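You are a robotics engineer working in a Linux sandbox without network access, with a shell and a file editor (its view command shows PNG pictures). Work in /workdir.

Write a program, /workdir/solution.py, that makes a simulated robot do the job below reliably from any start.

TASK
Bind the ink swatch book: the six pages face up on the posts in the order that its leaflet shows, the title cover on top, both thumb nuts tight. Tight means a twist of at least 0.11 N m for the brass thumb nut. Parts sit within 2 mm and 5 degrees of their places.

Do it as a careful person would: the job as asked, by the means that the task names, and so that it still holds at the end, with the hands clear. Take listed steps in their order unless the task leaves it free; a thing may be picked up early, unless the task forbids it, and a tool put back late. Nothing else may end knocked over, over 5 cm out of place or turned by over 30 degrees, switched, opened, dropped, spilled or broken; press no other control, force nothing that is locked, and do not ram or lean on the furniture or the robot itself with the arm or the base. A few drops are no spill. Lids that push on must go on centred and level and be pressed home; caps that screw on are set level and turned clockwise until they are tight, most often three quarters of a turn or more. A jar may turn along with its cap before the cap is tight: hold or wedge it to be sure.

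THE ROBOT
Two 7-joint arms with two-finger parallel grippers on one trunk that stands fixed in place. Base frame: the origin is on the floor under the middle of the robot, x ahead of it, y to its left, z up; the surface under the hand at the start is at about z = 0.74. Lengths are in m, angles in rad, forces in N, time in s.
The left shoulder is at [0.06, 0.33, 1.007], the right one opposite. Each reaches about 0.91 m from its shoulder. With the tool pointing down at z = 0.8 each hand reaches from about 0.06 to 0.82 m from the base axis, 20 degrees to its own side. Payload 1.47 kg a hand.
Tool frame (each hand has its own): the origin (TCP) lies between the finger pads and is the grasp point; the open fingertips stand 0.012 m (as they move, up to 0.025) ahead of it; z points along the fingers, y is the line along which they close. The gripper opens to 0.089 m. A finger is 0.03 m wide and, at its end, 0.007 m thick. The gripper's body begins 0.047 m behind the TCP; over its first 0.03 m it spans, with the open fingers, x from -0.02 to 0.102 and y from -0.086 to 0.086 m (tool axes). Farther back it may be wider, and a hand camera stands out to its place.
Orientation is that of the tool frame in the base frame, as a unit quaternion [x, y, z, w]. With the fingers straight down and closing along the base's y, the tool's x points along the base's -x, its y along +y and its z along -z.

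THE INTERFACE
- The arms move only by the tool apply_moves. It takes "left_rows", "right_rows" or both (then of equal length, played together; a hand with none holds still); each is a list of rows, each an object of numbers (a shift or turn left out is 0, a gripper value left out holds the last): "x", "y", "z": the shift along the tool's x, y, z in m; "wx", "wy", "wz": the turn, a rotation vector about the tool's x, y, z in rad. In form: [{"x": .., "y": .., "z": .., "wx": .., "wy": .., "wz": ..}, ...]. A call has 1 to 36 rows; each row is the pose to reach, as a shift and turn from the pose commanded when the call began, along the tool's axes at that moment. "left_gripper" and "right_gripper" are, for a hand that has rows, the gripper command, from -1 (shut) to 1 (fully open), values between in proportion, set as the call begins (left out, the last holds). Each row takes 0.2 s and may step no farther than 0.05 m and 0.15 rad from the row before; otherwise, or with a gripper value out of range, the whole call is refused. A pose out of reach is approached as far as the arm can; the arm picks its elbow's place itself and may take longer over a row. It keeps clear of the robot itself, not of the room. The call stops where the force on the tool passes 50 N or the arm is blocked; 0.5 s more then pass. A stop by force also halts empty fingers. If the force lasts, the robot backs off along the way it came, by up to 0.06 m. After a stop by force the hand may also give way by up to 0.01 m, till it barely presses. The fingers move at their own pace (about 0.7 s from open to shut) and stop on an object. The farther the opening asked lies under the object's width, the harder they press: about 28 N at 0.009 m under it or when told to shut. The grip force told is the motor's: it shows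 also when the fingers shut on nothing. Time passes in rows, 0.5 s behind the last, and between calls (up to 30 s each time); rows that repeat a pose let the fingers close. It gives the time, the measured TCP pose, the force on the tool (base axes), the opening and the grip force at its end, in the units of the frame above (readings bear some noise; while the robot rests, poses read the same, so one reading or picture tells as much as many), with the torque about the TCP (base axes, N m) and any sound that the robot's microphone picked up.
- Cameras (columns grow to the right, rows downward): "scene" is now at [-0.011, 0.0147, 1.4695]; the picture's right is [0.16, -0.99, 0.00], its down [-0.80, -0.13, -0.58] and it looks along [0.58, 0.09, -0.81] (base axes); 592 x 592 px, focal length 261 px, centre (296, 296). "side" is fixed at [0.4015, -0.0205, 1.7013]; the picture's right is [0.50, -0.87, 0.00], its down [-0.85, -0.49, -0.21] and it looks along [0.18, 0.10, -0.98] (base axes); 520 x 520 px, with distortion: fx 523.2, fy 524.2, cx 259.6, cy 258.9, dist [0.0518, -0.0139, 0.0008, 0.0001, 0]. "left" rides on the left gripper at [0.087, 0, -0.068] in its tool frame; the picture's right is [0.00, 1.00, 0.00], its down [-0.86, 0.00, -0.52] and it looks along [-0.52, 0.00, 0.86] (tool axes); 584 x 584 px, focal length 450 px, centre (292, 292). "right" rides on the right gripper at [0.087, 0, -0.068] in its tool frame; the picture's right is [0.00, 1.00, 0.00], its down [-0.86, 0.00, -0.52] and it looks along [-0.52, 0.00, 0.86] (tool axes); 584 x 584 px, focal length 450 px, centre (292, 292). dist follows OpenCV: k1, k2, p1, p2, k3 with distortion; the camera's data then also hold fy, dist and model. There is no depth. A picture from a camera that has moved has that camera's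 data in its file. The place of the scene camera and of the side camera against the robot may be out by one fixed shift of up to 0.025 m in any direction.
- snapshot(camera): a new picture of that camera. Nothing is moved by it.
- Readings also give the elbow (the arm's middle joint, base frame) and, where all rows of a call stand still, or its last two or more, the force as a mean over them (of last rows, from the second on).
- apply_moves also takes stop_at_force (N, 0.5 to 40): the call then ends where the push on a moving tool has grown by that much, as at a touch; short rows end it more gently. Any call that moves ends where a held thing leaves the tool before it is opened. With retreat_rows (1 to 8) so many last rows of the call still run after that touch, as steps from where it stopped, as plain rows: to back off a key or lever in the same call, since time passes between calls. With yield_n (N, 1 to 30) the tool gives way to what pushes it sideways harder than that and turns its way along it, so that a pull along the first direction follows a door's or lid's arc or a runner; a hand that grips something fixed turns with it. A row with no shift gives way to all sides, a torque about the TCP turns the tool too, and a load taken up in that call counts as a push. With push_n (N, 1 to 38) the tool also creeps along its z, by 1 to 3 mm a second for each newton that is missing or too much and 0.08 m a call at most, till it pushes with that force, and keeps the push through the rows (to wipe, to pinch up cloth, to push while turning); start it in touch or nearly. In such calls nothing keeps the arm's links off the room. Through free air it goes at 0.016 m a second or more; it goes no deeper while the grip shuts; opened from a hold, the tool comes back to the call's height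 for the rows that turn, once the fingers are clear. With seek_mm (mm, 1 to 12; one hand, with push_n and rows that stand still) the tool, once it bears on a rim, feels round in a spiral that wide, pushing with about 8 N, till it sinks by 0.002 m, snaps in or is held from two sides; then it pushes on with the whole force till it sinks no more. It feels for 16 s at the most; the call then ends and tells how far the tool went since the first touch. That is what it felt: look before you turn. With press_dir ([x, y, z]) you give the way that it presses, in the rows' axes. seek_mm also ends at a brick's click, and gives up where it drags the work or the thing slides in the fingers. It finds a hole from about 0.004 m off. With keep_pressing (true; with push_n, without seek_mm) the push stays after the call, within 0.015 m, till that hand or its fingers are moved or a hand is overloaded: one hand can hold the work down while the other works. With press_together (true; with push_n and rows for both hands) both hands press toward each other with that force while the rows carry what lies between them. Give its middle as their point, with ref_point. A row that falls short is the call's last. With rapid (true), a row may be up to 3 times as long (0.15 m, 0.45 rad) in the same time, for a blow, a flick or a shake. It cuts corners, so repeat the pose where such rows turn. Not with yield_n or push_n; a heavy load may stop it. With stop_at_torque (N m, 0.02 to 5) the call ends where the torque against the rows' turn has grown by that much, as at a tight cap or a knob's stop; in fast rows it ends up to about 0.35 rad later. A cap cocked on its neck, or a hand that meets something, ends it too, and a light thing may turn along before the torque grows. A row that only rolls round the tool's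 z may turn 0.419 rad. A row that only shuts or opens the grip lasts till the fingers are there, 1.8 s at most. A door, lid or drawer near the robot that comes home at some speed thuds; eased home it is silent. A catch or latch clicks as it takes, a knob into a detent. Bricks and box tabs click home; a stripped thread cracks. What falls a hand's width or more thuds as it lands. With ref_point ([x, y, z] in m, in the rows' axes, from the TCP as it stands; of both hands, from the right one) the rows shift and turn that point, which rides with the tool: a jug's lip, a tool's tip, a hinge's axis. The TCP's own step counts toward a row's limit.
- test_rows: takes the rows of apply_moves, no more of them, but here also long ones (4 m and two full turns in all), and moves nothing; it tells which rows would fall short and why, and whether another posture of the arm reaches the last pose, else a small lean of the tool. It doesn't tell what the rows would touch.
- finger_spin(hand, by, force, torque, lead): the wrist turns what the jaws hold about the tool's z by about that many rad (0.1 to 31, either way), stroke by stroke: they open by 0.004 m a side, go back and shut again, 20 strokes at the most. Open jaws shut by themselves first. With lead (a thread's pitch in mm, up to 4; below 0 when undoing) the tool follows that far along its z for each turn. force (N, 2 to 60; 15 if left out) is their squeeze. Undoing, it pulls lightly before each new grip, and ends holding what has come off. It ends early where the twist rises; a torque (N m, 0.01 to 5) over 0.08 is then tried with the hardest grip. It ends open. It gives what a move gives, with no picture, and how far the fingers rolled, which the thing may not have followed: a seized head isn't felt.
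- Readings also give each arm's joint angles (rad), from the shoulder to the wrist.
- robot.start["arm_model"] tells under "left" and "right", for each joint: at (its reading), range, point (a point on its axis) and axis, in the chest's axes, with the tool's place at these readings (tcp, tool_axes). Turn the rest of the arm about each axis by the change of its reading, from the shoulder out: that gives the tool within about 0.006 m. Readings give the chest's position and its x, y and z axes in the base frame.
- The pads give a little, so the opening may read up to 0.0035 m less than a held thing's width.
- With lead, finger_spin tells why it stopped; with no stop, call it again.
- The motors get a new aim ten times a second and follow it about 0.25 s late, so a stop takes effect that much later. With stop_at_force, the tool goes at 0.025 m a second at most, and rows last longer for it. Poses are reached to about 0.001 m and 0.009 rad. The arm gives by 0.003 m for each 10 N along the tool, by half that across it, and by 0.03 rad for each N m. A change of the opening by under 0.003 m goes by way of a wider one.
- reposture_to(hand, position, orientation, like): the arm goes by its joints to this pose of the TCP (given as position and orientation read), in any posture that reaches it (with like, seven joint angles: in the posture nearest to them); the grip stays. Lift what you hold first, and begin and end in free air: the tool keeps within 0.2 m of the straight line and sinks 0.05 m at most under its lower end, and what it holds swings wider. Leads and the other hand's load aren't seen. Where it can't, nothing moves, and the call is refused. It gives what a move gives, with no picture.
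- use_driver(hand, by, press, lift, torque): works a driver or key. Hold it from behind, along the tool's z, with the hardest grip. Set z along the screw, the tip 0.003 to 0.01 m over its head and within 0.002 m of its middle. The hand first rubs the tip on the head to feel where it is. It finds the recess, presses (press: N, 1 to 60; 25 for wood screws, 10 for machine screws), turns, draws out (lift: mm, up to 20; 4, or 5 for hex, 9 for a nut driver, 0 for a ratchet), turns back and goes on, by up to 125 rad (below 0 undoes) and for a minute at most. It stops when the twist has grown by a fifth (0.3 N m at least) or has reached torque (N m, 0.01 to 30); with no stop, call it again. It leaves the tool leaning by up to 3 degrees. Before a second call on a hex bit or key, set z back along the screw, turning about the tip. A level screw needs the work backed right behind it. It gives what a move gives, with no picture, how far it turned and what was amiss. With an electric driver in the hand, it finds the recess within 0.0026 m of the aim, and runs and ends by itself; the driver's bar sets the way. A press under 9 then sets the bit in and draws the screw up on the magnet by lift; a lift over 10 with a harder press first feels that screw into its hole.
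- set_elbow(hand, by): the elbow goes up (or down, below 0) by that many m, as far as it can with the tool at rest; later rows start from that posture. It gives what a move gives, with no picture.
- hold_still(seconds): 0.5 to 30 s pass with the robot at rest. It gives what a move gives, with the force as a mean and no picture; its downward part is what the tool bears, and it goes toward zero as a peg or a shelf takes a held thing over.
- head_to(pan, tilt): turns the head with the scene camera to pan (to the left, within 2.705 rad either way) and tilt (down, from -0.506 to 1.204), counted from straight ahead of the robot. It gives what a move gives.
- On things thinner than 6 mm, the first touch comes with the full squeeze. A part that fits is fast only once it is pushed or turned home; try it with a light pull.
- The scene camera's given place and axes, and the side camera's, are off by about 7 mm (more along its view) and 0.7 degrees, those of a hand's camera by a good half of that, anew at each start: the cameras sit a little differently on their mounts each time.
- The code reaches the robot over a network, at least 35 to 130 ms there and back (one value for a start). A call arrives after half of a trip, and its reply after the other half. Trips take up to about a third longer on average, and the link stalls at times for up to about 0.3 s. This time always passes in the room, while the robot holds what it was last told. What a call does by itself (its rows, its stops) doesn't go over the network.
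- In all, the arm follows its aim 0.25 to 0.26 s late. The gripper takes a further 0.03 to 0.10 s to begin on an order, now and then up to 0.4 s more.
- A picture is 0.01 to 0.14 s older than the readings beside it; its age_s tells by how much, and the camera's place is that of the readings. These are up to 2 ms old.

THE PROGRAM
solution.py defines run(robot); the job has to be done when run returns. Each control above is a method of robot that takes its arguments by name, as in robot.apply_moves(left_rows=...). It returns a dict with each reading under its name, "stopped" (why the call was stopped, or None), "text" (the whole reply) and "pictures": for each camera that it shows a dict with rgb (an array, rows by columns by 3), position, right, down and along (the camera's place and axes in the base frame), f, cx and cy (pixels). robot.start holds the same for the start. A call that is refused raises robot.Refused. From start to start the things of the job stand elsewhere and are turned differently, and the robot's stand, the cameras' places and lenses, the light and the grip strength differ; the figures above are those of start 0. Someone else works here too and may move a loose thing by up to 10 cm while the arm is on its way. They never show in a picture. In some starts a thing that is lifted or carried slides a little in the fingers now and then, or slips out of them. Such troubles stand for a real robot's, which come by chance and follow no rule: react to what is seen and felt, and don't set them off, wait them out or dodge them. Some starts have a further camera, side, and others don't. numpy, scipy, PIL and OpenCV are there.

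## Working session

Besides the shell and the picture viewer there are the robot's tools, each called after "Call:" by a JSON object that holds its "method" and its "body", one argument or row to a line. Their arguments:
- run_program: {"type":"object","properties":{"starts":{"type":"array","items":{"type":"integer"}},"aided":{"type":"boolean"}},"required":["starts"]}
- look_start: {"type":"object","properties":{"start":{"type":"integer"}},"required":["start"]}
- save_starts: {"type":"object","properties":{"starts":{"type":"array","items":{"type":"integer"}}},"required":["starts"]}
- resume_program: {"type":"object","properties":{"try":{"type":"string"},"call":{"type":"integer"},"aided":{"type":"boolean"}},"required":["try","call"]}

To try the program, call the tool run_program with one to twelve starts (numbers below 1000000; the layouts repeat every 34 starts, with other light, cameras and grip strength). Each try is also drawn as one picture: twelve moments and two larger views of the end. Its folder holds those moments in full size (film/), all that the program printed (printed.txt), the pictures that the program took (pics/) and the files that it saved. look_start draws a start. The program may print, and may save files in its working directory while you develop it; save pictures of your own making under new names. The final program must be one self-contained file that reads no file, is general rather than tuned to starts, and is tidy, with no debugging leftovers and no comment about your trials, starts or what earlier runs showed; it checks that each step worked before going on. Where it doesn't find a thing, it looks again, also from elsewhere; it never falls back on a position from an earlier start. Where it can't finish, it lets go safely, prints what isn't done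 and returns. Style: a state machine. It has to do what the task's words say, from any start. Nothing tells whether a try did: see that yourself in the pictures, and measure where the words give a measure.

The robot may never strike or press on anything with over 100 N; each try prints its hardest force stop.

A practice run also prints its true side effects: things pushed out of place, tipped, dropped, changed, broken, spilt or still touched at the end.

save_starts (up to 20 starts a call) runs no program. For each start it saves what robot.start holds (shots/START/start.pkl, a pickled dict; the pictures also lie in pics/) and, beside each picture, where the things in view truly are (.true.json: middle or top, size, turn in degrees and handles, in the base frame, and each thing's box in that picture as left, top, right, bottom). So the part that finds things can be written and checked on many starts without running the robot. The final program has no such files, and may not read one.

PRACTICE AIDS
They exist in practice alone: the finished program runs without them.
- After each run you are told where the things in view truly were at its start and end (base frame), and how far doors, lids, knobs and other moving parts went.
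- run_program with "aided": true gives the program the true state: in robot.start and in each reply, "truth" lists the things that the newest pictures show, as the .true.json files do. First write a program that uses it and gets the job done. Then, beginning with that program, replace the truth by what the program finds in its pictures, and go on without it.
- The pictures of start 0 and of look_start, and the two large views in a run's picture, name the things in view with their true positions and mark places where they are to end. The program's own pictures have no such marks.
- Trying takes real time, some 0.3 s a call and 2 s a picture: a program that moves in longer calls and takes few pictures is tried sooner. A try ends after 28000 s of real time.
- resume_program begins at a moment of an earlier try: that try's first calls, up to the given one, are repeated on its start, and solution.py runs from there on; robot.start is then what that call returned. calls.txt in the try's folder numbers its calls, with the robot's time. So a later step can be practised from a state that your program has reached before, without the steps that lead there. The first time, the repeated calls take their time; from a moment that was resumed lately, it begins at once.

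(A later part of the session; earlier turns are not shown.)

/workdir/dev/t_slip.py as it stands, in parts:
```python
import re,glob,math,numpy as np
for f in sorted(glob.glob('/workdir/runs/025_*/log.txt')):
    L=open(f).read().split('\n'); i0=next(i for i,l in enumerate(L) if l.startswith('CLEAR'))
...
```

View /workdir/dev/m3.png

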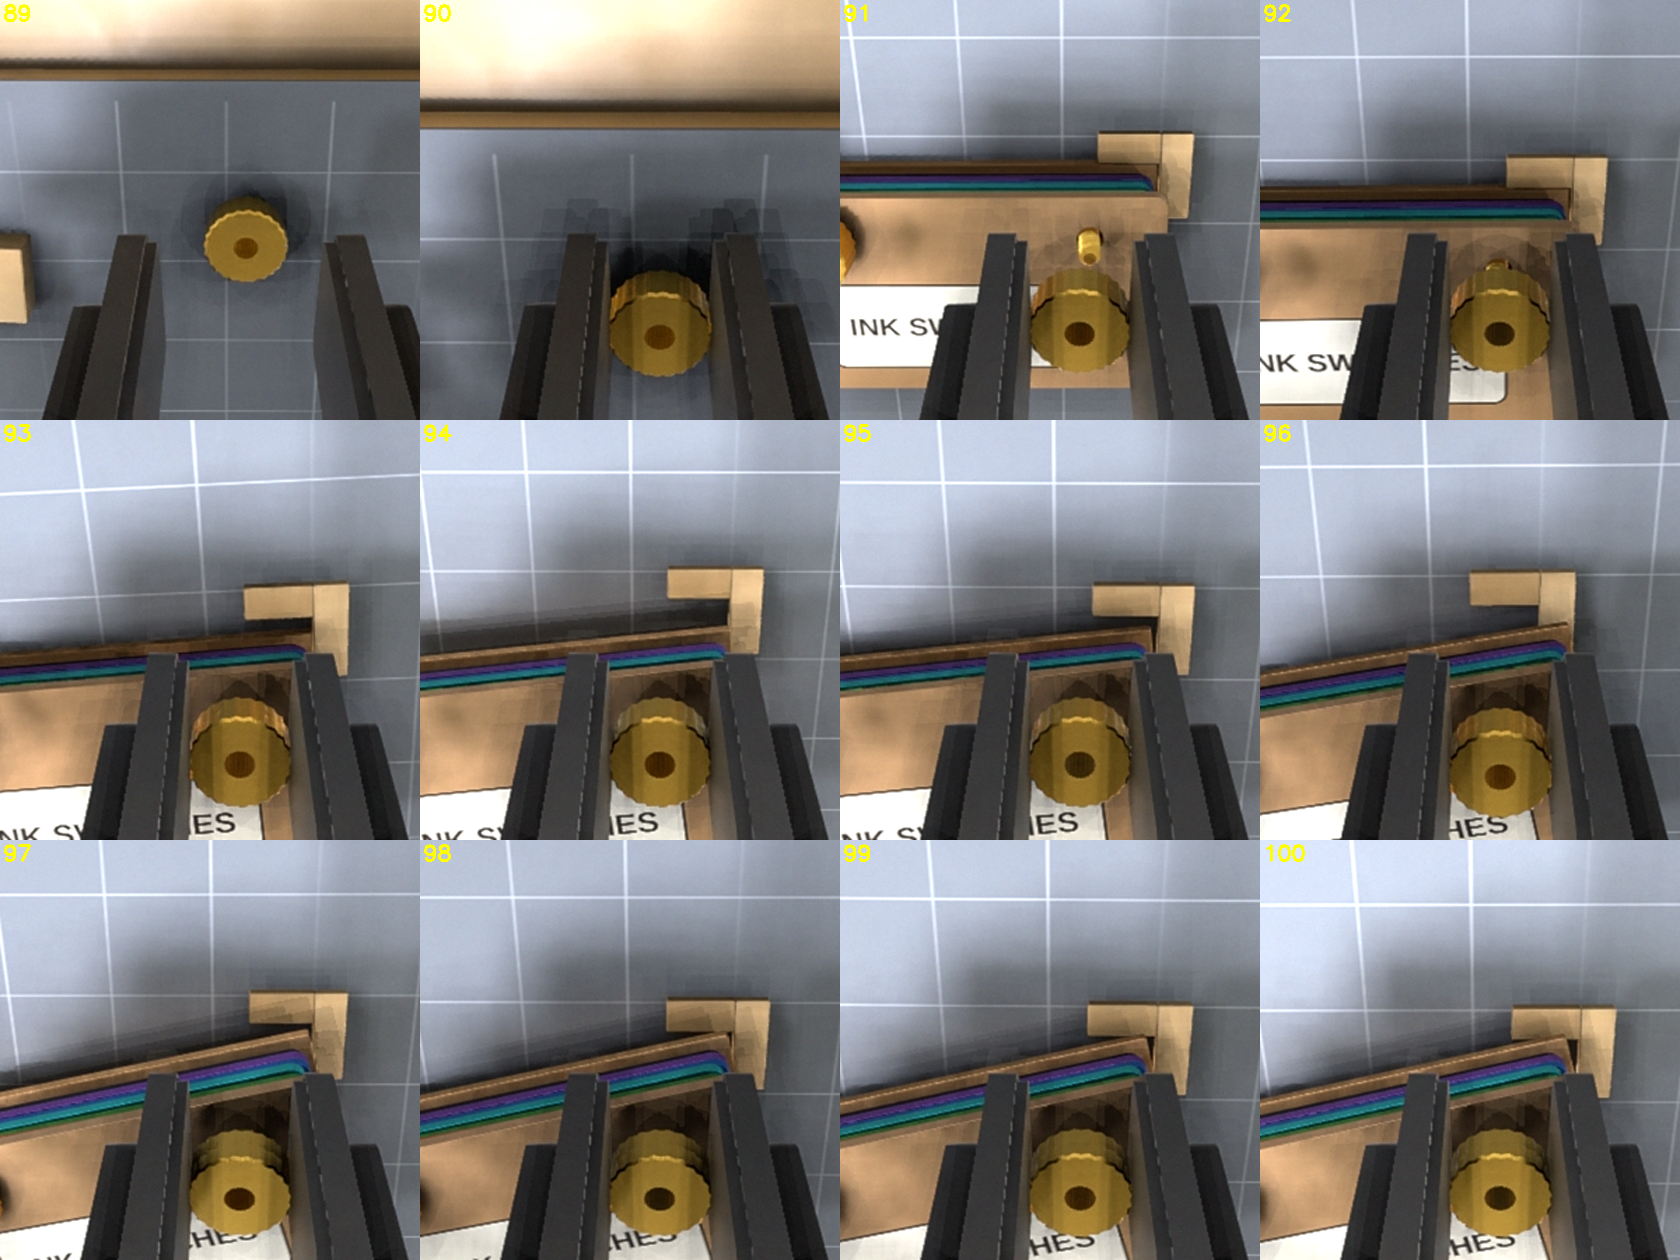

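```bash
cd /workdir; wc -l src/*; cat src/a_head.py; cat dev/build.sh; ls dev
```

```text
   188 src/a_head.py
   223 src/b_arm.py
   265 src/c_view.py
   201 src/d_sheet.py
   105 src/e_nut.py
   511 src/f_plan.py
   172 src/g_work.py
   580 src/h_binder.py
  2245 total
"""Bind the ink swatch book: six pages in the leaflet's order, the title cover, two thumb nuts.

The hand cameras are calibrated on the pages, every part is located by fitting its known shape to
pictures, and a state machine (class Binder) takes the parts one by one and checks each step.
Lengths are in m and angles in rad unless a name says otherwise.
"""
import collections
import enum
import functools
import itertools
import math

import cv2
import numpy as np
from scipy.ndimage import maximum_filter1d
from scipy.spatial.transform import Rotation

# ---------------------------------------------------------------- the kit
PAGE_SIZE = (0.096, 0.052, 0.0024)
COVER_SIZE = (0.100, 0.056, 0.003)
BOARD_SIZE = (0.66, 0.25, 0.012)
BOARD_OFFSET = 0.035                       # from the nest to the board's middle, toward the posts
RISER_SIZE = (0.062, 0.022, 0.008)         # the block on which a sheet is laid out
HOLES = np.array([[-0.032, 0.017, 0.0], [0.032, 0.017, 0.0]])
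HOLE_RADIUS = 0.003
POST_HEIGHT, POST_RADIUS, POST_TIP_RADIUS = 0.027, 0.00235, 0.0017
NEST_WALL, NEST_ARM = 0.0086, 0.024        # the corner blocks round the back cover
SWATCHES = [(0.00473, -0.02006, 0.01640, 0.00269, 0.25),                  # x0, y0, x1, y1, share of white
            (0.01816, -0.02006, 0.02987, 0.00269, 0.50),
            (0.03157, -0.02006, 0.04337, 0.00269, 0.75)]
LABEL = (-0.0337, -0.021, 0.0337, 0.004)
INKS = ("red", "green", "teal", "blue", "purple", "black")
INK_HUES = (354, 125, 184, 216, 267)       # degrees; black has none
TITLE = "title"
LEAFLET_LEAN = math.radians(33)
NUT_RADIUS, NUT_DISC = 0.010, 0.008        # the knurled disc
NUT_FOOT = 0.007                           # from the middle of the disc down to the end of the collar
NUT_SOLIDS = ((0.0095, -0.0037, 0.0037), (0.0064, -0.0066, -0.0037))      # radius and z span between the chamfers
BORE_RADIUS = 0.0028
NUT_SLIDE = 0.0045                         # how far it slides down a post before the thread begins
THREAD_PITCH_MM = 0.8
NUT_TORQUE = 0.16                          # N m at the wrist; 0.11 counts as tight

# ---------------------------------------------------------------- the robot
HANDS = ("left", "right")
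TABLE_GUESS = 0.74
PARKING = np.array([0.56, 0.30, 0.97])     # for the left hand; far enough out for the upper arm to lean forward
MAX_OPENING = 0.089
FINGER_WIDTH, FINGER_THICKNESS = 0.030, 0.007
CAMERA_PLACE = np.array([0.087, 0.0, -0.068])
CAMERA_TILT = math.atan2(0.517, 0.856)
CAMERA_AXES = np.array([[0.0, -math.cos(CAMERA_TILT), -math.sin(CAMERA_TILT)],
                        [1.0, 0.0, 0.0],
                        [0.0, -math.sin(CAMERA_TILT), math.cos(CAMERA_TILT)]])
UP = np.array([0.0, 0.0, 1.0])
DEG = math.pi / 180


# ---------------------------------------------------------------- geometry
def wrap(angle):
    return (angle + math.pi) % (2 * math.pi) - math.pi


def unit(v):
    return v / np.maximum(np.linalg.norm(v, axis=-1, keepdims=True), 1e-12)


def turn(vector):
    return cv2.Rodrigues(np.asarray(vector, float))[0]


def turn_vector(R):
    return Rotation.from_matrix(R).as_rotvec()


def swing(a, b):
    """The shortest rotation that takes the direction a to b."""
    axis = np.cross(a, b)
    return turn(unit(axis) * math.atan2(np.linalg.norm(axis), float(a @ b)))


def upright_along(axis):
    """Axes whose z is the given unit vector."""
    return turn(UP * math.atan2(axis[1], axis[0])) @ turn([0, slope(axis), 0])


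def slope(direction):
    """The angle between a unit vector and the vertical."""
    return math.acos(np.clip(direction[2], -1, 1))


def heading(angle):
    return np.array([math.cos(angle), math.sin(angle), 0.0])


def downward(yaw, pitch=0.0, roll=0.0):
    """Tool axes with the fingers down. At yaw 0 the camera is on the robot's side; pitch lowers it."""
    return turn(UP * yaw) @ np.diag([-1.0, 1.0, -1.0]) @ turn([0, -pitch, 0]) @ turn([roll, 0, 0])


class Pose:
    """A rigid placement: position p and axes R (columns)."""

    def __init__(self, p, R=None):
        self.p = np.array(p, float)
        self.R = np.eye(3) if R is None else np.array(R, float)

    def __matmul__(self, other):
        return Pose(self.p + self.R @ other.p, self.R @ other.R)

    def inverse(self):
        return Pose(-self.R.T @ self.p, self.R.T)

    def place(self, points):
        return np.asarray(points) @ self.R.T + self.p

    def local(self, points):
        return (np.asarray(points) - self.p) @ self.R

    def shifted(self, by):
        return Pose(self.p + by, self.R)

    def raised(self, by):
        return self.shifted(UP * by)

    def nudged(self, step):
        """Shifted by step[:3] and turned by step[3:6] about its own origin, in its parent's axes."""
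        return Pose(self.p + step[:3], turn(step[3:6]) @ self.R)

    @property
    def yaw(self):
        return math.atan2(self.R[1, 0], self.R[0, 0])

    @property
    def tilt(self):
        return slope(self.R[:, 2])


def level(p, yaw=0.0):
    return Pose(p, turn(UP * yaw))


def gap(a, b):
    """How far apart two poses are, with a turn counted at a lever of 0.1 m."""
    return np.linalg.norm(a.p - b.p) + 0.1 * np.linalg.norm(turn_vector(a.R.T @ b.R))


MOUNT = Pose(CAMERA_PLACE, CAMERA_AXES)


def aim(target, distance, R):
    """The tool pose with these axes whose camera looks at the target from that distance."""
    return Pose(target - R @ (distance * CAMERA_AXES[:, 2] + CAMERA_PLACE), R)


def tip_reach(opening):
    """How far the fingertips stand ahead of the TCP."""
    return float(np.interp(opening, [0, 0.02, 0.035, 0.052, 0.06, 0.07, 0.089],
                           [0.0244, 0.0253, 0.0246, 0.0228, 0.0212, 0.0186, 0.0123]))


def sheet_size(name):
    return COVER_SIZE if name == TITLE else PAGE_SIZE


def grid(xs, ys, zs):
    return np.array(list(itertools.product(xs, ys, zs)), float)


@functools.lru_cache(maxsize=64)
def finger_points(opening):
    """Points on the ends of both fingers, in the tool frame."""
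    tip, inner = tip_reach(opening), opening / 2
    across = np.linspace(-FINGER_WIDTH / 2, FINGER_WIDTH / 2, 11)
    ends = grid(across, inner + np.linspace(0, FINGER_THICKNESS, 3), [tip])
    heights = tip - np.array([0.004, 0.008, 0.016, 0.023, 0.03])
    sides = grid(across[[0, 5, 10]], [inner, inner + FINGER_THICKNESS], heights)
    backs = grid(across[[2, 5, 8]], [inner + 0.012], tip - np.array([0.016, 0.03]))
    one = np.vstack([ends, sides, backs])
    return np.vstack([one, one * [1, -1, 1]])


BODY_POINTS = np.vstack([
    grid([-0.02, 0.02], np.linspace(-0.07, 0.07, 7), [-0.03, -0.077]),
    grid([0.04, 0.07, 0.104], [-0.028, 0.0, 0.028], [-0.047, -0.085]),
    grid([-0.04, 0.04], [-0.05, 0.0, 0.05], [-0.075, -0.11, -0.15]),
    grid([-0.055, 0.055], [-0.06, 0.0, 0.06], [-0.2, -0.25, -0.3]),
])
#!/bin/bash
cd /workdir
if [ "$1" = final ]; then cat src/[a-z]_*.py > solution.py; else cat src/[a-z]_*.py dev/z_dev.py $1 > solution.py; fi
python3 -m py_compile solution.py && python3 -m pyflakes solution.py 2>/dev/null | head; rm -rf __pycache__; wc solution.py
ba0.py
bias.py
brief.py
build.sh
cache_009_start12.pkl
cache_009_start18.pkl
cache_010_start37.pkl
cache_010_start41.pkl
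cache_010_start44.pkl
cache_010_start48.pkl
cache_010_start49.pkl
cache_010_start55.pkl
cache_010_start57.pkl
cache_010_start60.pkl
cache_010_start62.pkl
cache_010_start63.pkl
cache_010_start64.pkl
cache_010_start65.pkl
data.py
elbows.py
ends.py
ex1.py
ex10.py
ex11.py
ex12.py
ex13.py
ex14.py
ex15.py
ex16.py
ex2.py
ex3.py
ex4.py
ex5.py
ex6.py
ex7.py
ex8.py
ex9.py
grasps.py
kin.py
lib0.py
lib1.py
lib2.py
losses.py
m1.png
m2.png
m3.png
m4.png
meas.py
mont.py
moved.py
off.py
pushes.py
recs.py
resume.json
resume.py
searches.py
snaps.py
strip.py
sum.py
summ.py
t_cal.py
t_dim.py
t_drift.py
t_drift2.py
t_find.py
t_gap.py
t_joint.py
t_lay.py
t_leaf.py
t_leaf2.py
t_leaf3.py
t_nut.py
t_plan.py
t_posts.py
t_push.py
t_reach.py
t_slide.py
t_slip.py
t_steep.py
t_steep2.py
t_wall.py
x0.npy
z_dev.py
```

```bash
cd /workdir; cat dev/z_dev.py; cat src/g_work.py; cat src/e_nut.py
```

```text
# ================= development logging (not part of the final program)
import time as _time, traceback as _tb, json as _json, pickle as _pickle
_LOG = open("log.txt", "a", buffering=1)
_S = dict(n=0, truth=[], b=None, t0=_time.time())
np.set_printoptions(precision=1, suppress=True, linewidth=200)
def _log(*a): print(*a, file=_LOG)
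def _d(P):
    if P is None: return 'None'
    y = math.atan2(-P.R[0, 1], P.R[1, 1])
    return f"{P.p*1e3} y{y/DEG:.0f} p{-math.asin(np.clip(P.R[2,0],-1,1))/DEG:.0f} r{math.asin(np.clip(P.R[2,1],-1,1))/DEG:.0f}"
def _t(P): return f"{P.p*1e3} yaw{P.yaw/DEG:.1f} tilt{P.tilt/DEG:.1f}"
def _truth(key):
    return ' '.join(f"T{np.array(t['centre'])*1e3} yaw{t.get('yaw')} tilt{t.get('tilt')}" for t in _S['truth'] if key in t['name'])
_act = Rig.act
def _act2(self, control, **k):
    r = _act(self, control, **k); _S['n'] += 1
    h = k.get('hand') or ('left' if 'left_rows' in k else 'right' if 'right_rows' in k else _S.get('h', 'left')); _S['h'] = h
    H = self.hands[HANDS.index(h)]
    extra = {a: b for a, b in k.items() if not a.endswith('rows') and a not in ('hand', 'position', 'orientation', 'like')}
    _log(f"    c{_S['n']} t{r['time']:.0f} {control[:6]} {h[0]} n{len(k.get(h+'_rows',[]))} {_d(H.pose)} o{H.opening*1e3:.1f} g{H.read('grip_force'):.0f} F{np.array(H.read('ft_force'))} el{np.array(H.read('elbow'))*100} q{np.array(H.read('joint angles'))[[0,1,2,6]]}",
         ' '.join(f"{a[-7:]}={np.round(b,2)}" for a, b in extra.items()), 'STOP ' + r['stopped'][:150] if r['stopped'] else '')
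    if control in ('finger_spin', 'hold_still') or 'seek_mm' in k or 'stop_at_torque' in k:
        _log('      >>', ' | '.join(l for l in r['text'].split('\n') if not l.startswith(('left_', 'right_', 'time', 'chest', 'head'))), H.read('wrist_torque'))
    for l in r['text'].split('\n'):
        if 'leant' in l or ('hardest press' in l and l != _S.get('press')):
            _log('      LEAN', l); _S['press'] = l if 'hardest' in l else _S.get('press')
        if 'sound' in l or 'heard' in l: _log('      SOUND', l)
    return r
Rig.act = _act2
_rep = Hand.reposture
def _rep2(self, goal, legs=1):
    r = _rep(self, goal, legs)
    if not r: _log('      REFUSED reposture', legs, _d(goal))
    return r
Hand.reposture = _rep2
_rbj = route_by_joints
def route_by_joints(scene, hand, goal, points):
    r = _rbj(scene, hand, goal, points)
    if not r: _log('      NOJOINTROUTE', _d(hand.pose), '->', _d(goal))
    return r
_vi = View.__init__
def _vi2(self, picture, hand):
    _vi(self, picture, hand); _S['pic'] = _S.get('pic', 0) + 1; self.k = _S['pic']
    cv2.imwrite(f"v{self.k:03d}.png", np.asarray(picture['rgb'])[..., ::-1])
    meta = {a: b for a, b in picture.items() if a != 'rgb'}
    _pickle.dump(dict(meta=meta, hand=hand.name, opening=hand.opening, mp=hand.mount_error.p, mR=hand.mount_error.R, fe=hand.frame_error, truth=_S['truth']), open(f"v{self.k:03d}.pkl", 'wb'))
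View.__init__ = _vi2
_look = Hand.look
def _look2(self):
    v = _look(self); _S['n'] += 1
    _log(f"    c{_S['n']} LOOK v{v.k} {self.name[0]} {_d(v.tool)}")
    return v
Hand.look = _look2
def _wrap(name, show):
    f = globals()[name]
    def g(*a, **k):
        t = _time.time(); r = f(*a, **k)
        if _S.get('depth', 0) == 0 or name not in ('refit_sheet', 'best_nut'): _log(f"      {name} {_time.time()-t:.1f}s:", show(r, *a) if r is not None else None)
        return r
    globals()[name] = g
def _deep(name):
    f = globals()[name]
    def g(*a, **k):
        _S['depth'] = 1
        try: return f(*a, **k)
        finally: _S['depth'] = 0
    globals()[name] = g
_deep('find_sheets'); _deep('measure_nut')
_wrap('refit_sheet', lambda r, *a: f"{r.name} {_t(r.pose)} s{r.support:.2f}/{r.seen:.2f} {_truth(r.name)}")
_wrap('find_sheets', lambda r, *a: '; '.join(f"{n} {_t(s.pose)} s{s.support:.2f}" for n, s in r.items()))
_wrap('find_cover', lambda r, *a: f"{_t(r.pose)} s{r.support:.2f}")
_wrap('read_leaflet', lambda r, *a: r)
_wrap('leaflet_foot', lambda r, *a: r)
_wrap('brass_spots', lambda r, *a: [p[:2] * 1e3 for p in r[:6]])
for _n in ('best_nut', 'measure_nut'): _wrap(_n, lambda r, *a: f"{r.pose.p*1e3} tilt{r.pose.tilt/DEG:.1f} az{math.atan2(r.axis[1],r.axis[0])/DEG:.0f} s{r.support:.2f}/{r.seen:.2f} {_truth('nut')}")
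for _n in ('plan_sheet_grasp', 'plan_nut_grasp', 'plan_nut_rescue'): _wrap(_n, lambda r, *a: f"{r.hand.name} {_d(r.pose)} open{r.opening*1e3:.0f} touch{r.touch} then {_d(r.then) if isinstance(r.then,Pose) else r.then and round(r.then/DEG)}")
def _method(name, show):
    f = getattr(Binder, name)
    def g(self, *a, **k):
        r = f(self, *a, **k); _log(f"      {name}:", show(self, r) if r is not None else None); return r
    setattr(Binder, name, g)
_method('calibrate', lambda b, r: f"mount {b.hand.mount_error.p*1e3} {turn_vector(b.hand.mount_error.R)/DEG} " + '; '.join(f"{n} {_t(s.pose)} s{s.support:.2f}" for n, s in r.items()))
_method('measure_cover', lambda b, r: f"{_t(r.pose)} s{r.support:.2f} {_truth('post')}")
_method('see_held_sheet', lambda b, r: f"grip {b.grip.p*1e3}")
_method('see_held_nut', lambda b, r: f"grip {b.grip.p*1e3} axis {b.grip.R[:,2]*100}")
_step = Binder.step
def _step2(self, state):
    _log(f"{state.name} {self.job} t{self.rig.reading['time']:.0f} c{_S['n']} real{_time.time()-_S['t0']:.0f}" + (f" !! {self.trouble}" if state.name in ('RECOVER', 'GIVE_UP') else ''))
    sc = self.scene
    if state.name == 'RECOVER' and isinstance(self.trouble, Exception) and not isinstance(self.trouble, Trouble): _log('  BUG Error ' + ''.join(_tb.format_exception(self.trouble))[-900:])
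    _pickle.dump(dict(cover=sc.cover and (sc.cover.pose.p, sc.cover.pose.R), foot=sc.leaflet_foot, risers=[(r.p, r.R) for r in sc.risers.values()], sheets={n: (s.pose.p, s.pose.R) for n, s in sc.sheets.items()},
                      bound=sc.bound, nuts=[(n.pose.p, n.pose.R) for n in sc.nuts], on_post=[n and (n.pose.p, n.pose.R) for n in sc.on_post], job=self.job, state=state.name,
                      hands={h.name: (h.mount_error.p, h.mount_error.R, h.frame_error, h.offset) for h in self.rig.hands}, hand=self.hand.name, order=self.order, tight=self.tight, seated=self.seated,
                      grip=self.grip and (self.grip.p, self.grip.R), width=self.width), open(f"s{_S['n']:03d}.pkl", 'wb'))
    return _step(self, state)
Binder.step = _step2
class _Robot:
    def __init__(s, r): s._r = r
    def __getattr__(s, n):
        f = getattr(s._r, n)
        if n != 'snapshot': return f
        def g(**k):
            r = f(**k); _S['truth'] = r.get('truth') or []; return r
        return g
def run(robot):
    b = Binder(_Robot(robot))
    try: b.run()
    except Exception: _log(_tb.format_exc()); print('CRASH', _tb.format_exc()[-300:])
    _log(f"END t{b.rig.reading['time']:.0f} real{_time.time()-_S['t0']:.0f}")
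_wrap('plan_push', lambda r, *a: f"{r[0].name} {_d(r[1])} shift {r[2]*1e3} touch{r[3]}")


# ---------------------------------------------------------------- getting about and looking
OVERVIEW_SPOTS = ((0.6, 0.2), (0.6, -0.2), (0.6, 0.0), (0.72, 0.3), (0.72, -0.3), (0.5, 0.3), (0.5, -0.3), (0.5, 0.0))
CALIBRATION_VIEWS = ((90, 0, 0), (90, -28, 2), (180, -15, 1), (270, 0, 2), (270, -28, 0))       # yaw, pitch, which page
NO_LOAD = np.zeros((0, 3))


def overview_pose(x, y):
    """The tool pose for a picture of this spot from high above, with the wrist well ahead of the shoulder."""
    pitch = np.interp(x, [0.5, 0.6, 0.72], [-8, -18, -33]) * DEG
    return aim(np.array([x, y, TABLE_GUESS]), 0.47, downward(math.pi, pitch))


class Worker:
    """Takes the hands about over the table and keeps the scene up to date from their pictures."""

    def __init__(self, robot):
        self.rig = Rig(robot)
        self.scene = Scene()
        self.hand = self.rig.hands[0]

    @property
    def hands(self):
        return [self.hand, self.hand.other]

    def go(self, goal, opening=None, load=NO_LOAD):
        """Take the working hand to a pose, with a load given as points in the tool frame."""
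        scene, hand = self.scene, self.hand
        openings = (hand.opening, hand.opening if opening is None else opening)
        points = np.vstack([finger_points(round(each, 3)) for each in openings] + [BODY_POINTS, load])
        ends = scene.cover and elbow_may_stray(scene, hand, goal) and route_by_joints(scene, hand, goal, points)
        if ends:
            if gap(hand.pose, ends[0]) > 0.002:
                hand.travel(ends[0])
            if not hand.reposture(ends[1]):
                hand.reposture(ends[1], legs=3)
        corners = route(scene, hand, goal, points) if scene.cover else [goal]
        if opening is not None and len(corners) > 1 and hand.pose.p[2] < corners[0].p[2] - 0.01:
            hand.travel(corners.pop(0))
        hand.travel(*corners, opening=opening)

    def park(self, hand):
        if gap(hand.pose, hand.parking) > 0.02:
            self.hand = hand
            self.go(hand.parking)

    def use(self, hand):
        """Make this hand the working one, with the other out of its way."""
        self.park(hand.other)
        self.hand = hand

    def look_at(self, target, distance, yaw, pitch=0.0, hands=None):
        """A picture of a place, from about that yaw and pitch of the tool; None if no hand gets there."""
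        found = viewpoint(self.scene, hands or self.hands, target, distance, yaw, pitch)
        if found is None:
            return None
        self.use(found[0])
        self.go(found[1], MAX_OPENING)
        return self.hand.look()

    def looks_at(self, target, distance, angles, hands=None):
        """Pictures of a place, taken one by one as they are asked for; angles are yaws and pitches in degrees."""
        for yaw, pitch in angles:
            view = self.look_at(target, distance, yaw * DEG, pitch * DEG, hands)
            if view:
                yield view

    def overviews(self, near=None):
        """Pictures from high over the table, taken one by one as they are asked for."""
        spots = list(OVERVIEW_SPOTS)
        if near is not None:
            spots.sort(key=lambda spot: np.linalg.norm(near[:2] - spot) + abs(spot[0] - 0.6))
        for x, y in spots:
            hand, pose = min(self.hands, key=lambda hand: abs(hand.parking.p[1] - y)), overview_pose(x, y)
            if gap(hand.pose, pose) < 0.01:
                yield hand.look()
            elif self.scene.cover is None or self.scene.effort(hand, pose) < math.inf:
                self.use(hand)
                self.go(pose, MAX_OPENING)
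                yield hand.look()

    def sheets_in(self, view, lost=None):
        """The loose sheets in a picture. One that is lost is also sought leaning on the posts."""
        scene = self.scene
        z = (scene.board.p[2] if scene.cover else TABLE_GUESS + BOARD_SIZE[2]) + RISER_SIZE[2]
        middle = view.on_level(view.centre, z)
        sheets = list(find_sheets(view, [level(middle)], 1.6 * np.linalg.norm(middle - view.camera.p)).values())
        if lost:
            slopes = [scene.cover.pose @ Pose(UP * 0.6 * POST_HEIGHT, turn(35 * DEG * axis)) for axis in ring(8)]
            sheets += find_sheets(view, slopes, 0.2, [lost]).values()
        return {sheet.name: sheet for sheet in sorted(sheets, key=lambda sheet: sheet.support)
                if sheet.name not in scene.bound and abs(sheet.pose.p[2] - z) < 0.045}

    def note_nuts(self, view, apart=0.02):
        """Add to the scene what looks like a loose nut from above, if it is so far apart from the known ones."""
        scene = self.scene
        for spot in brass_spots(view, scene.board.p[2] + NUT_DISC / 2):
            x, y, _ = scene.board.local(spot)
            posts = view.on_level(view.pixels([scene.post(0), scene.post(1)]), spot[2])
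            new = np.linalg.norm(posts - spot, axis=1).min() > 0.02 and not scene.nuts_near(spot, apart)
            if new and y < scene.leaflet_foot and abs(x) < BOARD_SIZE[0] / 2 + 0.2:
                scene.nuts.append(Nut(Pose(spot)))

    def calibrate(self):
        """Fit the working hand's camera mount to pictures of the pages nearest to it. Returns them, or None."""
        hand = self.hand
        pages = sorted((sheet for sheet in self.scene.sheets.values() if sheet.name != TITLE),
                       key=lambda sheet: -sheet.pose.p[1] * hand.side)[:3]
        pages.sort(key=lambda sheet: sheet.pose.p[1])
        views = [view for yaw, pitch, k in CALIBRATION_VIEWS
                 for view in self.looks_at(pages[k % len(pages)].pose.p, 0.22, [(yaw, pitch)], [hand])]
        sheets, matches = {}, []
        for view in reversed(views):
            for name, seen in self.sheets_in(view).items():
                sheet = sheets.setdefault(name, Sheet(name, seen.pose))
                if gap(seen.pose, sheet.pose) < 0.025:
                    matches.append(Match(seen, view, 2))
                    matches[-1].part = sheet
        if len({match.view for match in matches}) < 4:
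            return None
        before, parts = hand.mount_error, list(sheets.values())
        adjust(parts, matches, (40, 20, 10, 5, 3, 2, 1), hand)
        for part in parts:
            if part.pose.tilt < 3 * DEG:
                part.anchor, part.slack = level(part.pose.p, part.pose.yaw), np.array(ON_A_LEVEL)
        for reach in (3, 2, 2):
            matches = [Match(match.part, match.view, reach) for match in matches]
            adjust(parts, matches, (reach, 0.5 * reach, 0.3 * reach), hand)
        if np.median([part.support for part in parts]) < 0.8 or gap(hand.mount_error, Pose(np.zeros(3))) > 0.02:
            hand.mount_error = before
            return None
        return sheets

    def measure_cover(self, guess, slack, stack=0.0):
        """The back cover and its posts as close pictures of the working hand show them near a guessed pose, or None."""
        views, away = [], 180 + 90 * self.hand.side
        angles = [(away, 0), (180, -5), (-away, 0), (away, -25)]
        bare = [nut is None for nut in self.scene.on_post]
        for view in self.looks_at(guess.raised(stack).p, 0.19, angles, [self.hand]):
            views.append(view)
            if len(views) > 1:
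                first = None if stack else find_cover(views[0], guess, 0.2) or find_cover(view, guess, 0.2)
                cover = refit_cover(first.pose if first else guess, views, slack, stack, bare)
                if cover.support > 0.65:
                    return cover
        return None

    def measure_loose_nut(self, near):
        """The nut near a place, with its pose settled on what it lies on where it is flat; None if there is none."""
        views, nut = [], None
        for view in self.looks_at(near, 0.17, [(60, 0), (180, 0), (300, 0), (120, -25), (240, -25)]):
            spots = brass_spots(view, near[2])
            if not views and not any(np.linalg.norm(spot - near) < 0.03 for spot in spots):
                return None
            views.append(view)
            nut = measure_nut(views, near) if len(views) > 2 else None
            if nut:
                break
        if nut and abs(nut.axis[2]) > math.cos(9 * DEG):
            up = UP * np.sign(nut.axis[2])
            excess = self.scene.heights(nut.pose.p) - nut_height(slope(up))
            nut.pose = Pose(nut.pose.p - UP * excess * (abs(excess) < 0.0015), upright_along(up))
        return nut

    def nut_on_post(self, index, views):
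        """The nut that these pictures show on a post, at whatever height, or None."""
        tip = self.scene.post(index)
        lowest = self.scene.stack - POST_HEIGHT + NUT_FOOT
        nut = best_nut([Pose(tip + UP * z) for z in np.arange(lowest, NUT_FOOT + 0.001, 0.002)], views,
                       (0.0006, 0.0006, 0.02, 0.01, 0.01, 0.01), Pose(tip))
        return nut if nut.support > 0.45 else None


# ---------------------------------------------------------------- the nuts
LOOSE_NUT = (0.01, 0.01, 0.01, 0.5, 0.5, 0.5)


def sight_passes(eye, points, solid):
    """For lines of sight through points: whether each meets an upright cylinder, and whether before its point."""
    radius, low, high = solid
    run = points - eye
    rise = np.where(np.abs(run[:, 2]) < 1e-9, 1e-9, run[:, 2])
    enters, leaves = np.sort([(low - eye[2]) / rise, (high - eye[2]) / rise], axis=0)
    nearest = np.clip(-(run[:, :2] @ eye[:2]) / np.maximum(np.sum(run[:, :2] ** 2, axis=1), 1e-12), enters, leaves)
    return np.linalg.norm(eye[:2] + nearest[:, None] * run[:, :2], axis=1) < radius, nearest < 1


class Nut(Part):
    """A thumb nut. Its origin is the middle of the knurled disc, and z points away from the collar."""

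    def __init__(self, pose, slack=LOOSE_NUT):
        super().__init__(pose, slack)

    @property
    def axis(self):
        return self.pose.R[:, 2]

    def edges(self, eye):
        end = NUT_DISC / 2 if eye[2] > 0 else -NUT_FOOT
        edges = ring_edges(UP * end, BORE_RADIUS, 24, DARKER, HOLE)
        if abs(eye[2]) < 0.25 * np.linalg.norm(eye):
            edges = edges[:0]
        for solid, other in (NUT_SOLIDS, NUT_SOLIDS[::-1]):
            radius, low, high = solid
            own = wall_edges(UP * (low + 0.0007), high - low - 0.0014, radius, eye, BRASS, METAL)
            for z, face_shows in ((low, eye[2] < low), (high, eye[2] > high)):
                rim = ring_edges(UP * z, radius, round(4000 * radius), BRASS, METAL)
                wall_shows = rim.facing(eye)
                rim.inside = np.where(wall_shows & face_shows, DIFFERENT, BRASS)
                own += rim[wall_shows | face_shows]
            meets, before = sight_passes(eye, own.points, other)
            own.inside = np.where(meets, DIFFERENT, own.inside)
            if solid is NUT_SOLIDS[1]:
                before = np.full(len(meets), eye[2] > high)
            edges += own[~(meets & before)]
        return edges


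def brass_spots(view, z):
    """Places at about the height z where a picture shows a brass thing of a nut's size, most likely first."""
    step, size = 0.001, (720, 720)
    plane = level(view.on_level(view.centre, z))
    brass, clear = view.flatten(view.brass, plane, size, step), view.flatten(view.clear, plane, size, step)
    core = cv2.erode(cv2.medianBlur(brass, 5), np.ones((3, 3), np.uint8))
    spots = []
    smooth = blur(core, 3.5)
    peaks = (smooth >= cv2.dilate(smooth, np.ones((21, 21), np.uint8))) & (smooth > 0.25) & (clear > 0)
    for row, column in np.argwhere(peaks):
        around = sample(brass, np.array([column, row]) + 16 * ring(24)[:, :2])
        contrast = smooth[row, column] - np.percentile(around, 75)
        if contrast > 0.14:
            spots.append((contrast, plane.place([(column - 359.5) * step, (row - 359.5) * step, 0])))
    return [place for _, place in sorted(spots, key=lambda spot: -spot[0])]


def meeting_point(views, places):
    """The point nearest to each view's line of sight through its own place."""
    rays = [unit(place - view.camera.p) for view, place in zip(views, places)]
    across = [np.eye(3) - np.outer(ray, ray) for ray in rays]
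    pull = sum(A @ place for A, place in zip(across, places))
    return np.linalg.solve(sum(across) + 0.01 * np.eye(3), pull + 0.01 * np.mean(places, axis=0))


def best_nut(poses, views, slack, anchor=None):
    """The best fit of a nut from several first guesses."""
    nuts = [Nut(anchor or pose, slack) for pose in poses]
    span = 0.003 * views[0].focal[0] / np.linalg.norm(poses[0].p - views[0].camera.p)
    for nut, pose in zip(nuts, poses):
        nut.pose = pose
        fit([nut], views, (span, 0.6 * span, max(0.4 * span, 2)))
    nuts = sorted(nuts, key=lambda nut: -nut.support)[:5]
    for nut in nuts:
        fit([nut], views, (3, 2, 2))
    return max(nuts, key=lambda nut: nut.support)


def measure_nut(views, near):
    """The nut that several pictures show near a place, lying in any way, or None."""
    sightings = []
    for view in views:
        expected = sightings[0][1] if sightings else near
        spot = min(brass_spots(view, near[2]), key=lambda spot: np.linalg.norm(spot - expected), default=None)
        if spot is not None and np.linalg.norm(spot - near) < 0.03:
            sightings.append((view, spot))
    if len(sightings) < 2:
        return None
    views, places = zip(*sightings)
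    middle = meeting_point(views, places)
    first = best_nut([Pose(middle, turn(UP * around * DEG) @ turn([0, tilt * DEG, 0]))
                      for tilt, count in ((0, 1), (35, 8), (80, 12), (130, 6), (180, 1))
                      for around in np.arange(count) * 360 / count], views, LOOSE_NUT)
    second = best_nut([first.pose @ Pose(UP * shift, turn([flip, 0, 0]) @ turn(lean))
                       for flip in (0, math.pi) for shift in (-0.002, 0, 0.002)
                       for lean in [np.zeros(3), *0.2 * ring(4)]], views, LOOSE_NUT)
    nut = max(first, second, key=lambda nut: nut.support)
    return nut if nut.support > 0.55 else None
```

```bash
cd /workdir; ls runs | sed 's/_start.*//' | sort | uniq -c | tr '\n' ';'; echo; grep -l -i "seek" runs/0*/printed.txt | wc -l; grep -i -h "seek" runs/02[0-7]*/printed.txt | cut -c1-260 | head -40
```

```text
      1 003;      1 004;      1 005;      1 006;      1 007;      1 008;      2 009;     12 010;      2 011;      1 012;     12 013;      1 014;     12 015;     12 016;     10 017;     12 018;     12 019;     12 020;     12 021;     12 022;     12 023;     12 024;      6 025;      4 026;      6 027;     12 028;     12 029;     10 030;
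0
```

```bash
cd /workdir; echo "SET_NUT count: $(cat runs/0{18,19,2[0-7]}_*/log.txt 2>/dev/null | grep -c '^SET_NUT')"; grep -H -A1 "seek_mm" runs/0{18,19,2[0-7]}_*/log.txt 2>/dev/null | grep '>>' | sed 's#runs/##; s#/log.txt##' | cut -c1-330 | head -50
```

```text
SET_NUT count: 339
020_start231-      >> right joints allow a turn about the tool's z of: [2.618, -4.189] | the right tool went since the first touch: [-0.0038, -0.0041, -0.0047] | stopped in row 3 (right hand): it sank and bears again, or is held from two sides; the commanded pose is now the measured one [-0.09, 0.01, -0.04]
020_start243-      >> right joints allow a turn about the tool's z of: [5.061, -1.92] | the right tool went since the first touch: [-0.0024, -0.0013, 0.0004] | stopped in row 3 (right hand): it sank and bears again, or is held from two sides; the commanded pose is now the measured one [-0.12, 0.09, 0.01]
021_start290-      >> right joints allow a turn about the tool's z of: [4.887, -1.92] | the right tool went since the first touch: [-0.0007, -0.0002, -0.0031] | stopped in row 3 (right hand): it sank and bears again, or is held from two sides; the commanded pose is now the measured one [0.01, 0.01, 0.01]
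022_start320-      >> right joints allow a turn about the tool's z of: [4.887, -1.92] | the right tool went since the first touch: [-0.001, -0.0022, -0.0002] | stopped in row 3 (right hand): it sank and bears again, or is held from two sides; the commanded pose is now the measured one [0.0, 0.03, -0.03]
022_start324-      >> right joints allow a turn about the tool's z of: [4.363, -2.094] | the right tool went since the first touch: [-0.0031, -0.002, -0.003] | stopped in row 3 (right hand): it sank and bears again, or is held from two sides; the commanded pose is now the measured one [-0.01, 0.05, 0.03]
022_start329-      >> right joints allow a turn about the tool's z of: [2.094, -4.538] | the right tool went since the first touch: [-0.0019, -0.0023, -0.0057] | stopped in row 3 (right hand): it sank and bears again, or is held from two sides; the commanded pose is now the measured one [-0.12, -0.03, -0.02]
022_start335-      >> left joints allow a turn about the tool's z of: [5.76, -0.873] | the left tool went since the first touch: [-0.0023, -0.0013, -0.0028] [0.06, -0.03, 0.05]
024_start363-      >> left joints allow a turn about the tool's z of: [2.967, -4.189] | the left tool went since the first touch: [-0.0026, -0.0005, -0.0023] | stopped in row 3 (left hand): it sank and bears again, or is held from two sides; the commanded pose is now the measured one [0.03, 0.01, -0.04]
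024_start363-      >> left joints allow a turn about the tool's z of: [2.793, -4.189] | the left tool went since the first touch: [-0.0009, -0.001, -0.0049] [0.07, 0.02, -0.03]
024_start369-      >> left joints allow a turn about the tool's z of: [3.84, -2.793] | the left tool went since the first touch: [0.0014, 0.0, -0.002] [0.05, 0.05, -0.06]
025_start379-      >> right joints allow a turn about the tool's z of: [5.236, -1.92] | the right tool went since the first touch: [-0.0003, -0.0005, -0.0026] | stopped in row 3 (right hand): it sank and bears again, or is held from two sides; the commanded pose is now the measured one [0.0, -0.02, 0.0]
```

```bash
cd /workdir; sed -n 1,223p src/b_arm.py
```

```text
# ---------------------------------------------------------------- the arms
class Kinematics:
    """One arm's chain, solved with the elbow up in the plane through shoulder and wrist."""

    def __init__(self, model, chest):
        self.at = np.array(model["at"], float)
        self.limits = np.array(model["range"], float)
        self.points = chest.place(model["point"])
        self.axes = unit(np.array(model["axis"], float)) @ chest.R.T
        self.tool = chest @ Pose(model["tcp"], np.array(model["tool_axes"], float).T)
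        self.shoulder = self.points[0]
        self.sign = np.sign(self.axes[0, 2])
        self.wrist_back = float(self.tool.R[:, 2] @ (self.tool.p - self.points[5]))
        self.straight = min(np.linspace(0, 1, 101), key=lambda q: -np.linalg.norm(
            self.forward([0, 0, 0, q, 0, 0, 0])[1][5] - self.shoulder))

    def forward(self, joints):
        moved, points, axes = Pose(np.zeros(3)), [], []
        for point, axis, angle in zip(self.points, self.axes, np.asarray(joints) - self.at):
            points.append(moved.place(point))
            axes.append(moved.R @ axis)
            R = turn(axis * angle)
            moved = moved @ Pose(point - R @ point, R)
        return moved @ self.tool, np.array(points), np.array(axes)

    def azimuth(self, pose):
        wrist = pose.p - self.wrist_back * pose.R[:, 2] - self.shoulder
        return math.atan2(wrist[1], wrist[0])

    def solve(self, pose):
        """Joint angles for a tool pose, or None if it is out of reach or at a joint's limit."""
        if np.linalg.norm(pose.p - self.wrist_back * pose.R[:, 2] - self.shoulder) > 0.73:
            return None
        azimuth = self.azimuth(pose)
        joints = np.array([self.sign * azimuth, 0.5, 0, 1.6, 0, 1.0, self.sign * wrap(azimuth - pose.yaw)])
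        free = [0, 1, 3, 4, 5, 6]
        for _ in range(25):
            tool, points, axes = self.forward(joints)
            error = np.r_[pose.p - tool.p, 0.3 * cv2.Rodrigues(pose.R @ tool.R.T)[0].ravel()]
            if np.linalg.norm(error) < 2e-4:
                joints[6] = wrap(joints[6])
                inside = np.all((joints > self.limits[:, 0] + 0.2) & (joints < self.limits[:, 1] - 0.2))
                return joints if inside and joints[3] > self.straight + 0.2 else None
            J = np.r_[np.cross(axes, tool.p - points).T, 0.3 * axes.T][:, free]
            step = np.linalg.solve(J.T @ J + 1e-4 * np.eye(6), J.T @ error)
            joints[free] += step * min(1.0, 0.5 / np.abs(step).max())
        return None

    def elbow(self, joints):
        return self.forward(joints)[1][3]

    def strain(self, joints):
        """0 for an easy posture, about 1 for one that is stretched or near a limit or a singularity."""
        return (max(0.0, 1 - (joints[3] - self.straight - 0.2) / 0.35) + max(0.0, 1 - abs(joints[5]) / 0.4)
                + max(0.0, abs(joints[6]) - 2.5) + max(0.0, abs(joints[4]) - 1.6))


class Trouble(Exception):
    """A step did not go as planned."""


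class Stuck(Trouble):
    """The arm did not get where it was sent."""


class Hand:
    """Moves and pictures of one hand. Poses are kept in the frame in which its camera reports."""

    def __init__(self, rig, name):
        self.rig, self.name = rig, name
        start = rig.reading
        chest = Pose(start["chest position"], np.array(start["chest axes"], float).T)
        self.kinematics = Kinematics(start["arm_model"][name], chest)
        self.mount_error = Pose(np.zeros(3))
        self.frame_error = np.zeros(3)
        self.offset = np.zeros(3)
        self.pictured = None
        self.side = np.sign(self.kinematics.shoulder[1])
        self.parking = Pose(PARKING * [1, self.side, 1], downward(math.pi))

    @property
    def other(self):
        return next(hand for hand in self.rig.hands if hand is not self)

    def read(self, what):
        return self.rig.reading[f"{self.name}_{what}"]

    @property
    def opening(self):
        return self.read("opening")

    @property
    def pose(self):
        if self.pictured is not None:
            return self.pictured
        return Pose(self.read("position") - self.offset, Rotation.from_quat(self.read("orientation")).as_matrix())

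    def look(self):
        view = View(self.rig.robot.snapshot(camera=self.name)["pictures"][self.name], self)
        self.pictured = view.tool
        self.offset += 0.4 * (self.read("position") - self.pictured.p - self.offset)
        return view

    def shift_frame(self, by):
        self.frame_error, self.offset, self.pictured = self.frame_error + by, self.offset - by, None

    def act(self, control, **arguments):
        self.pictured = None
        return self.rig.act(control, **arguments)

    def play(self, poses, opening=None, **options):
        """Run through the poses, one a row. Returns why the move was stopped, or None."""
        start, rows = self.pose, []
        for pose in poses:
            row = np.r_[start.local(pose.p), turn_vector(start.R.T @ pose.R)]
            rows.append(dict(zip(("x", "y", "z", "wx", "wy", "wz"), row.tolist())))
        options[f"{self.name}_rows"] = rows
        if opening is not None:
            options[f"{self.name}_gripper"] = float(np.clip(2 * opening / MAX_OPENING - 1, -1, 1))
        return self.act("apply_moves", **options)["stopped"]

    def spin_and_lean(self, pose):
        """Split an orientation into a lean and a yaw that is counted within the last joint's range."""
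        lean, middle = swing(-UP, pose.R[:, 2]), self.kinematics.azimuth(pose) + math.pi
        if np.linalg.norm(pose.p[:2] - self.pose.p[:2]) < 0.02 and np.trace(pose.R.T @ self.pose.R) > 2.99:
            middle -= self.kinematics.sign * self.read("joint angles")[6]
        upright = lean.T @ pose.R
        return middle + wrap(math.atan2(-upright[1, 0], -upright[0, 0]) - middle), turn_vector(lean)

    def between(self, start, goal, step):
        """Poses along a straight line; the hand turns the way that the last joint allows."""
        (yaw0, lean0), (yaw1, lean1) = self.spin_and_lean(start), self.spin_and_lean(goal)

        def poses(count):
            return [Pose(start.p + t * (goal.p - start.p),
                         turn(lean0 + t * (lean1 - lean0)) @ downward(yaw0 + t * (yaw1 - yaw0)))
                    for t in np.arange(count + 1) / count]
        rough = poses(8)
        angle = 8 * max(np.linalg.norm(turn_vector(a.R.T @ b.R)) for a, b in zip(rough, rough[1:]))
        return poses(max(1, math.ceil(np.linalg.norm(goal.p - start.p) / step), math.ceil(angle / 0.135)))[1:]

    def move(self, *goals, step=0.04, settle=1, opening=None, **options):
        """Go through the goals on straight lines. Returns why the move was stopped, or None."""
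        poses = [self.pose]
        for goal in goals:
            poses += self.between(poses[-1], goal, step)
        poses = poses[1:] + [poses[-1]] * settle
        while poses:
            start = self.pose
            count = next((i for i, pose in enumerate(poses[:36])
                          if np.linalg.norm(turn_vector(start.R.T @ pose.R)) > 2.8), 36)
            first = start.inverse() @ poses[0]
            if np.linalg.norm(first.p) > 0.049 or np.linalg.norm(turn_vector(first.R)) > 0.148:
                raise Stuck("the arm fell short of its way")
            stopped = self.play(poses[:count], opening, **options)
            if stopped:
                return stopped
            poses, opening = poses[count:], None
        return None

    def travel(self, *goals, opening=None):
        """Go through the goals in free air, and make sure that the hand has arrived with its elbow up."""
        goal, stopped = goals[-1], self.move(*goals, opening=opening)
        if stopped:
            raise Trouble(stopped)
        joints = self.kinematics.solve(goal)
        if joints is not None:
            elbow = self.kinematics.elbow(joints)
            if np.linalg.norm(self.read("elbow") - elbow) > 0.08:
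                self.act("set_elbow", hand=self.name, by=float(max(0.005, elbow[2] - self.read("elbow")[2])))
        for _ in range(2):
            if gap(self.pose, goal) < 0.005:
                return
            stopped = self.move(goal)
            if stopped:
                raise Trouble(stopped)
        if gap(self.pose, goal) > 0.02:
            raise Stuck("the arm does not get to its place")

    def lower(self, goal, force, gently=0.006):
        """Go straight to the goal, the last part slowly, and stop at a touch. Returns why it stopped, or None."""
        start = self.pose
        length = np.linalg.norm(goal.p - start.p)
        brake = Pose(goal.p + (start.p - goal.p) * min(1.0, gently / max(length, 1e-6)), goal.R)
        poses = self.between(start, brake, 0.005) + self.between(brake, goal, max(0.0012, gently / 16))
        return self.play(poses + [goal], stop_at_force=force)

    def holds(self, width):
        return self.read("grip_force") > 5 and abs(self.opening - width) < 0.005

    def set_opening(self, opening, **options):
        return self.play([self.pose], opening, **options)

    def reposture(self, goal, legs=1):
        """Go to the goal by the joints, and end with the elbow up. Returns whether the arm can do so."""
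        end = self.kinematics.solve(goal)
        if end is None:
            return False
        for joints in np.linspace(self.read("joint angles"), end, legs + 1)[1:]:
            pose = self.kinematics.forward(joints)[0]
            try:
                reading = self.act("reposture_to", hand=self.name, position=(pose.p + self.offset).tolist(),
                                   orientation=Rotation.from_matrix(pose.R).as_quat().tolist(), like=joints.tolist())
            except self.rig.robot.Refused:
                return False
            if reading["stopped"]:
                raise Trouble(reading["stopped"])
        return True


class Rig:
    """The robot and its latest readings."""

    def __init__(self, robot):
        self.robot = robot
        self.reading = robot.start
        self.hands = [Hand(self, name) for name in HANDS]

    def act(self, control, **arguments):
        self.reading = {**self.reading, **getattr(self.robot, control)(**arguments)}
        return self.reading
```

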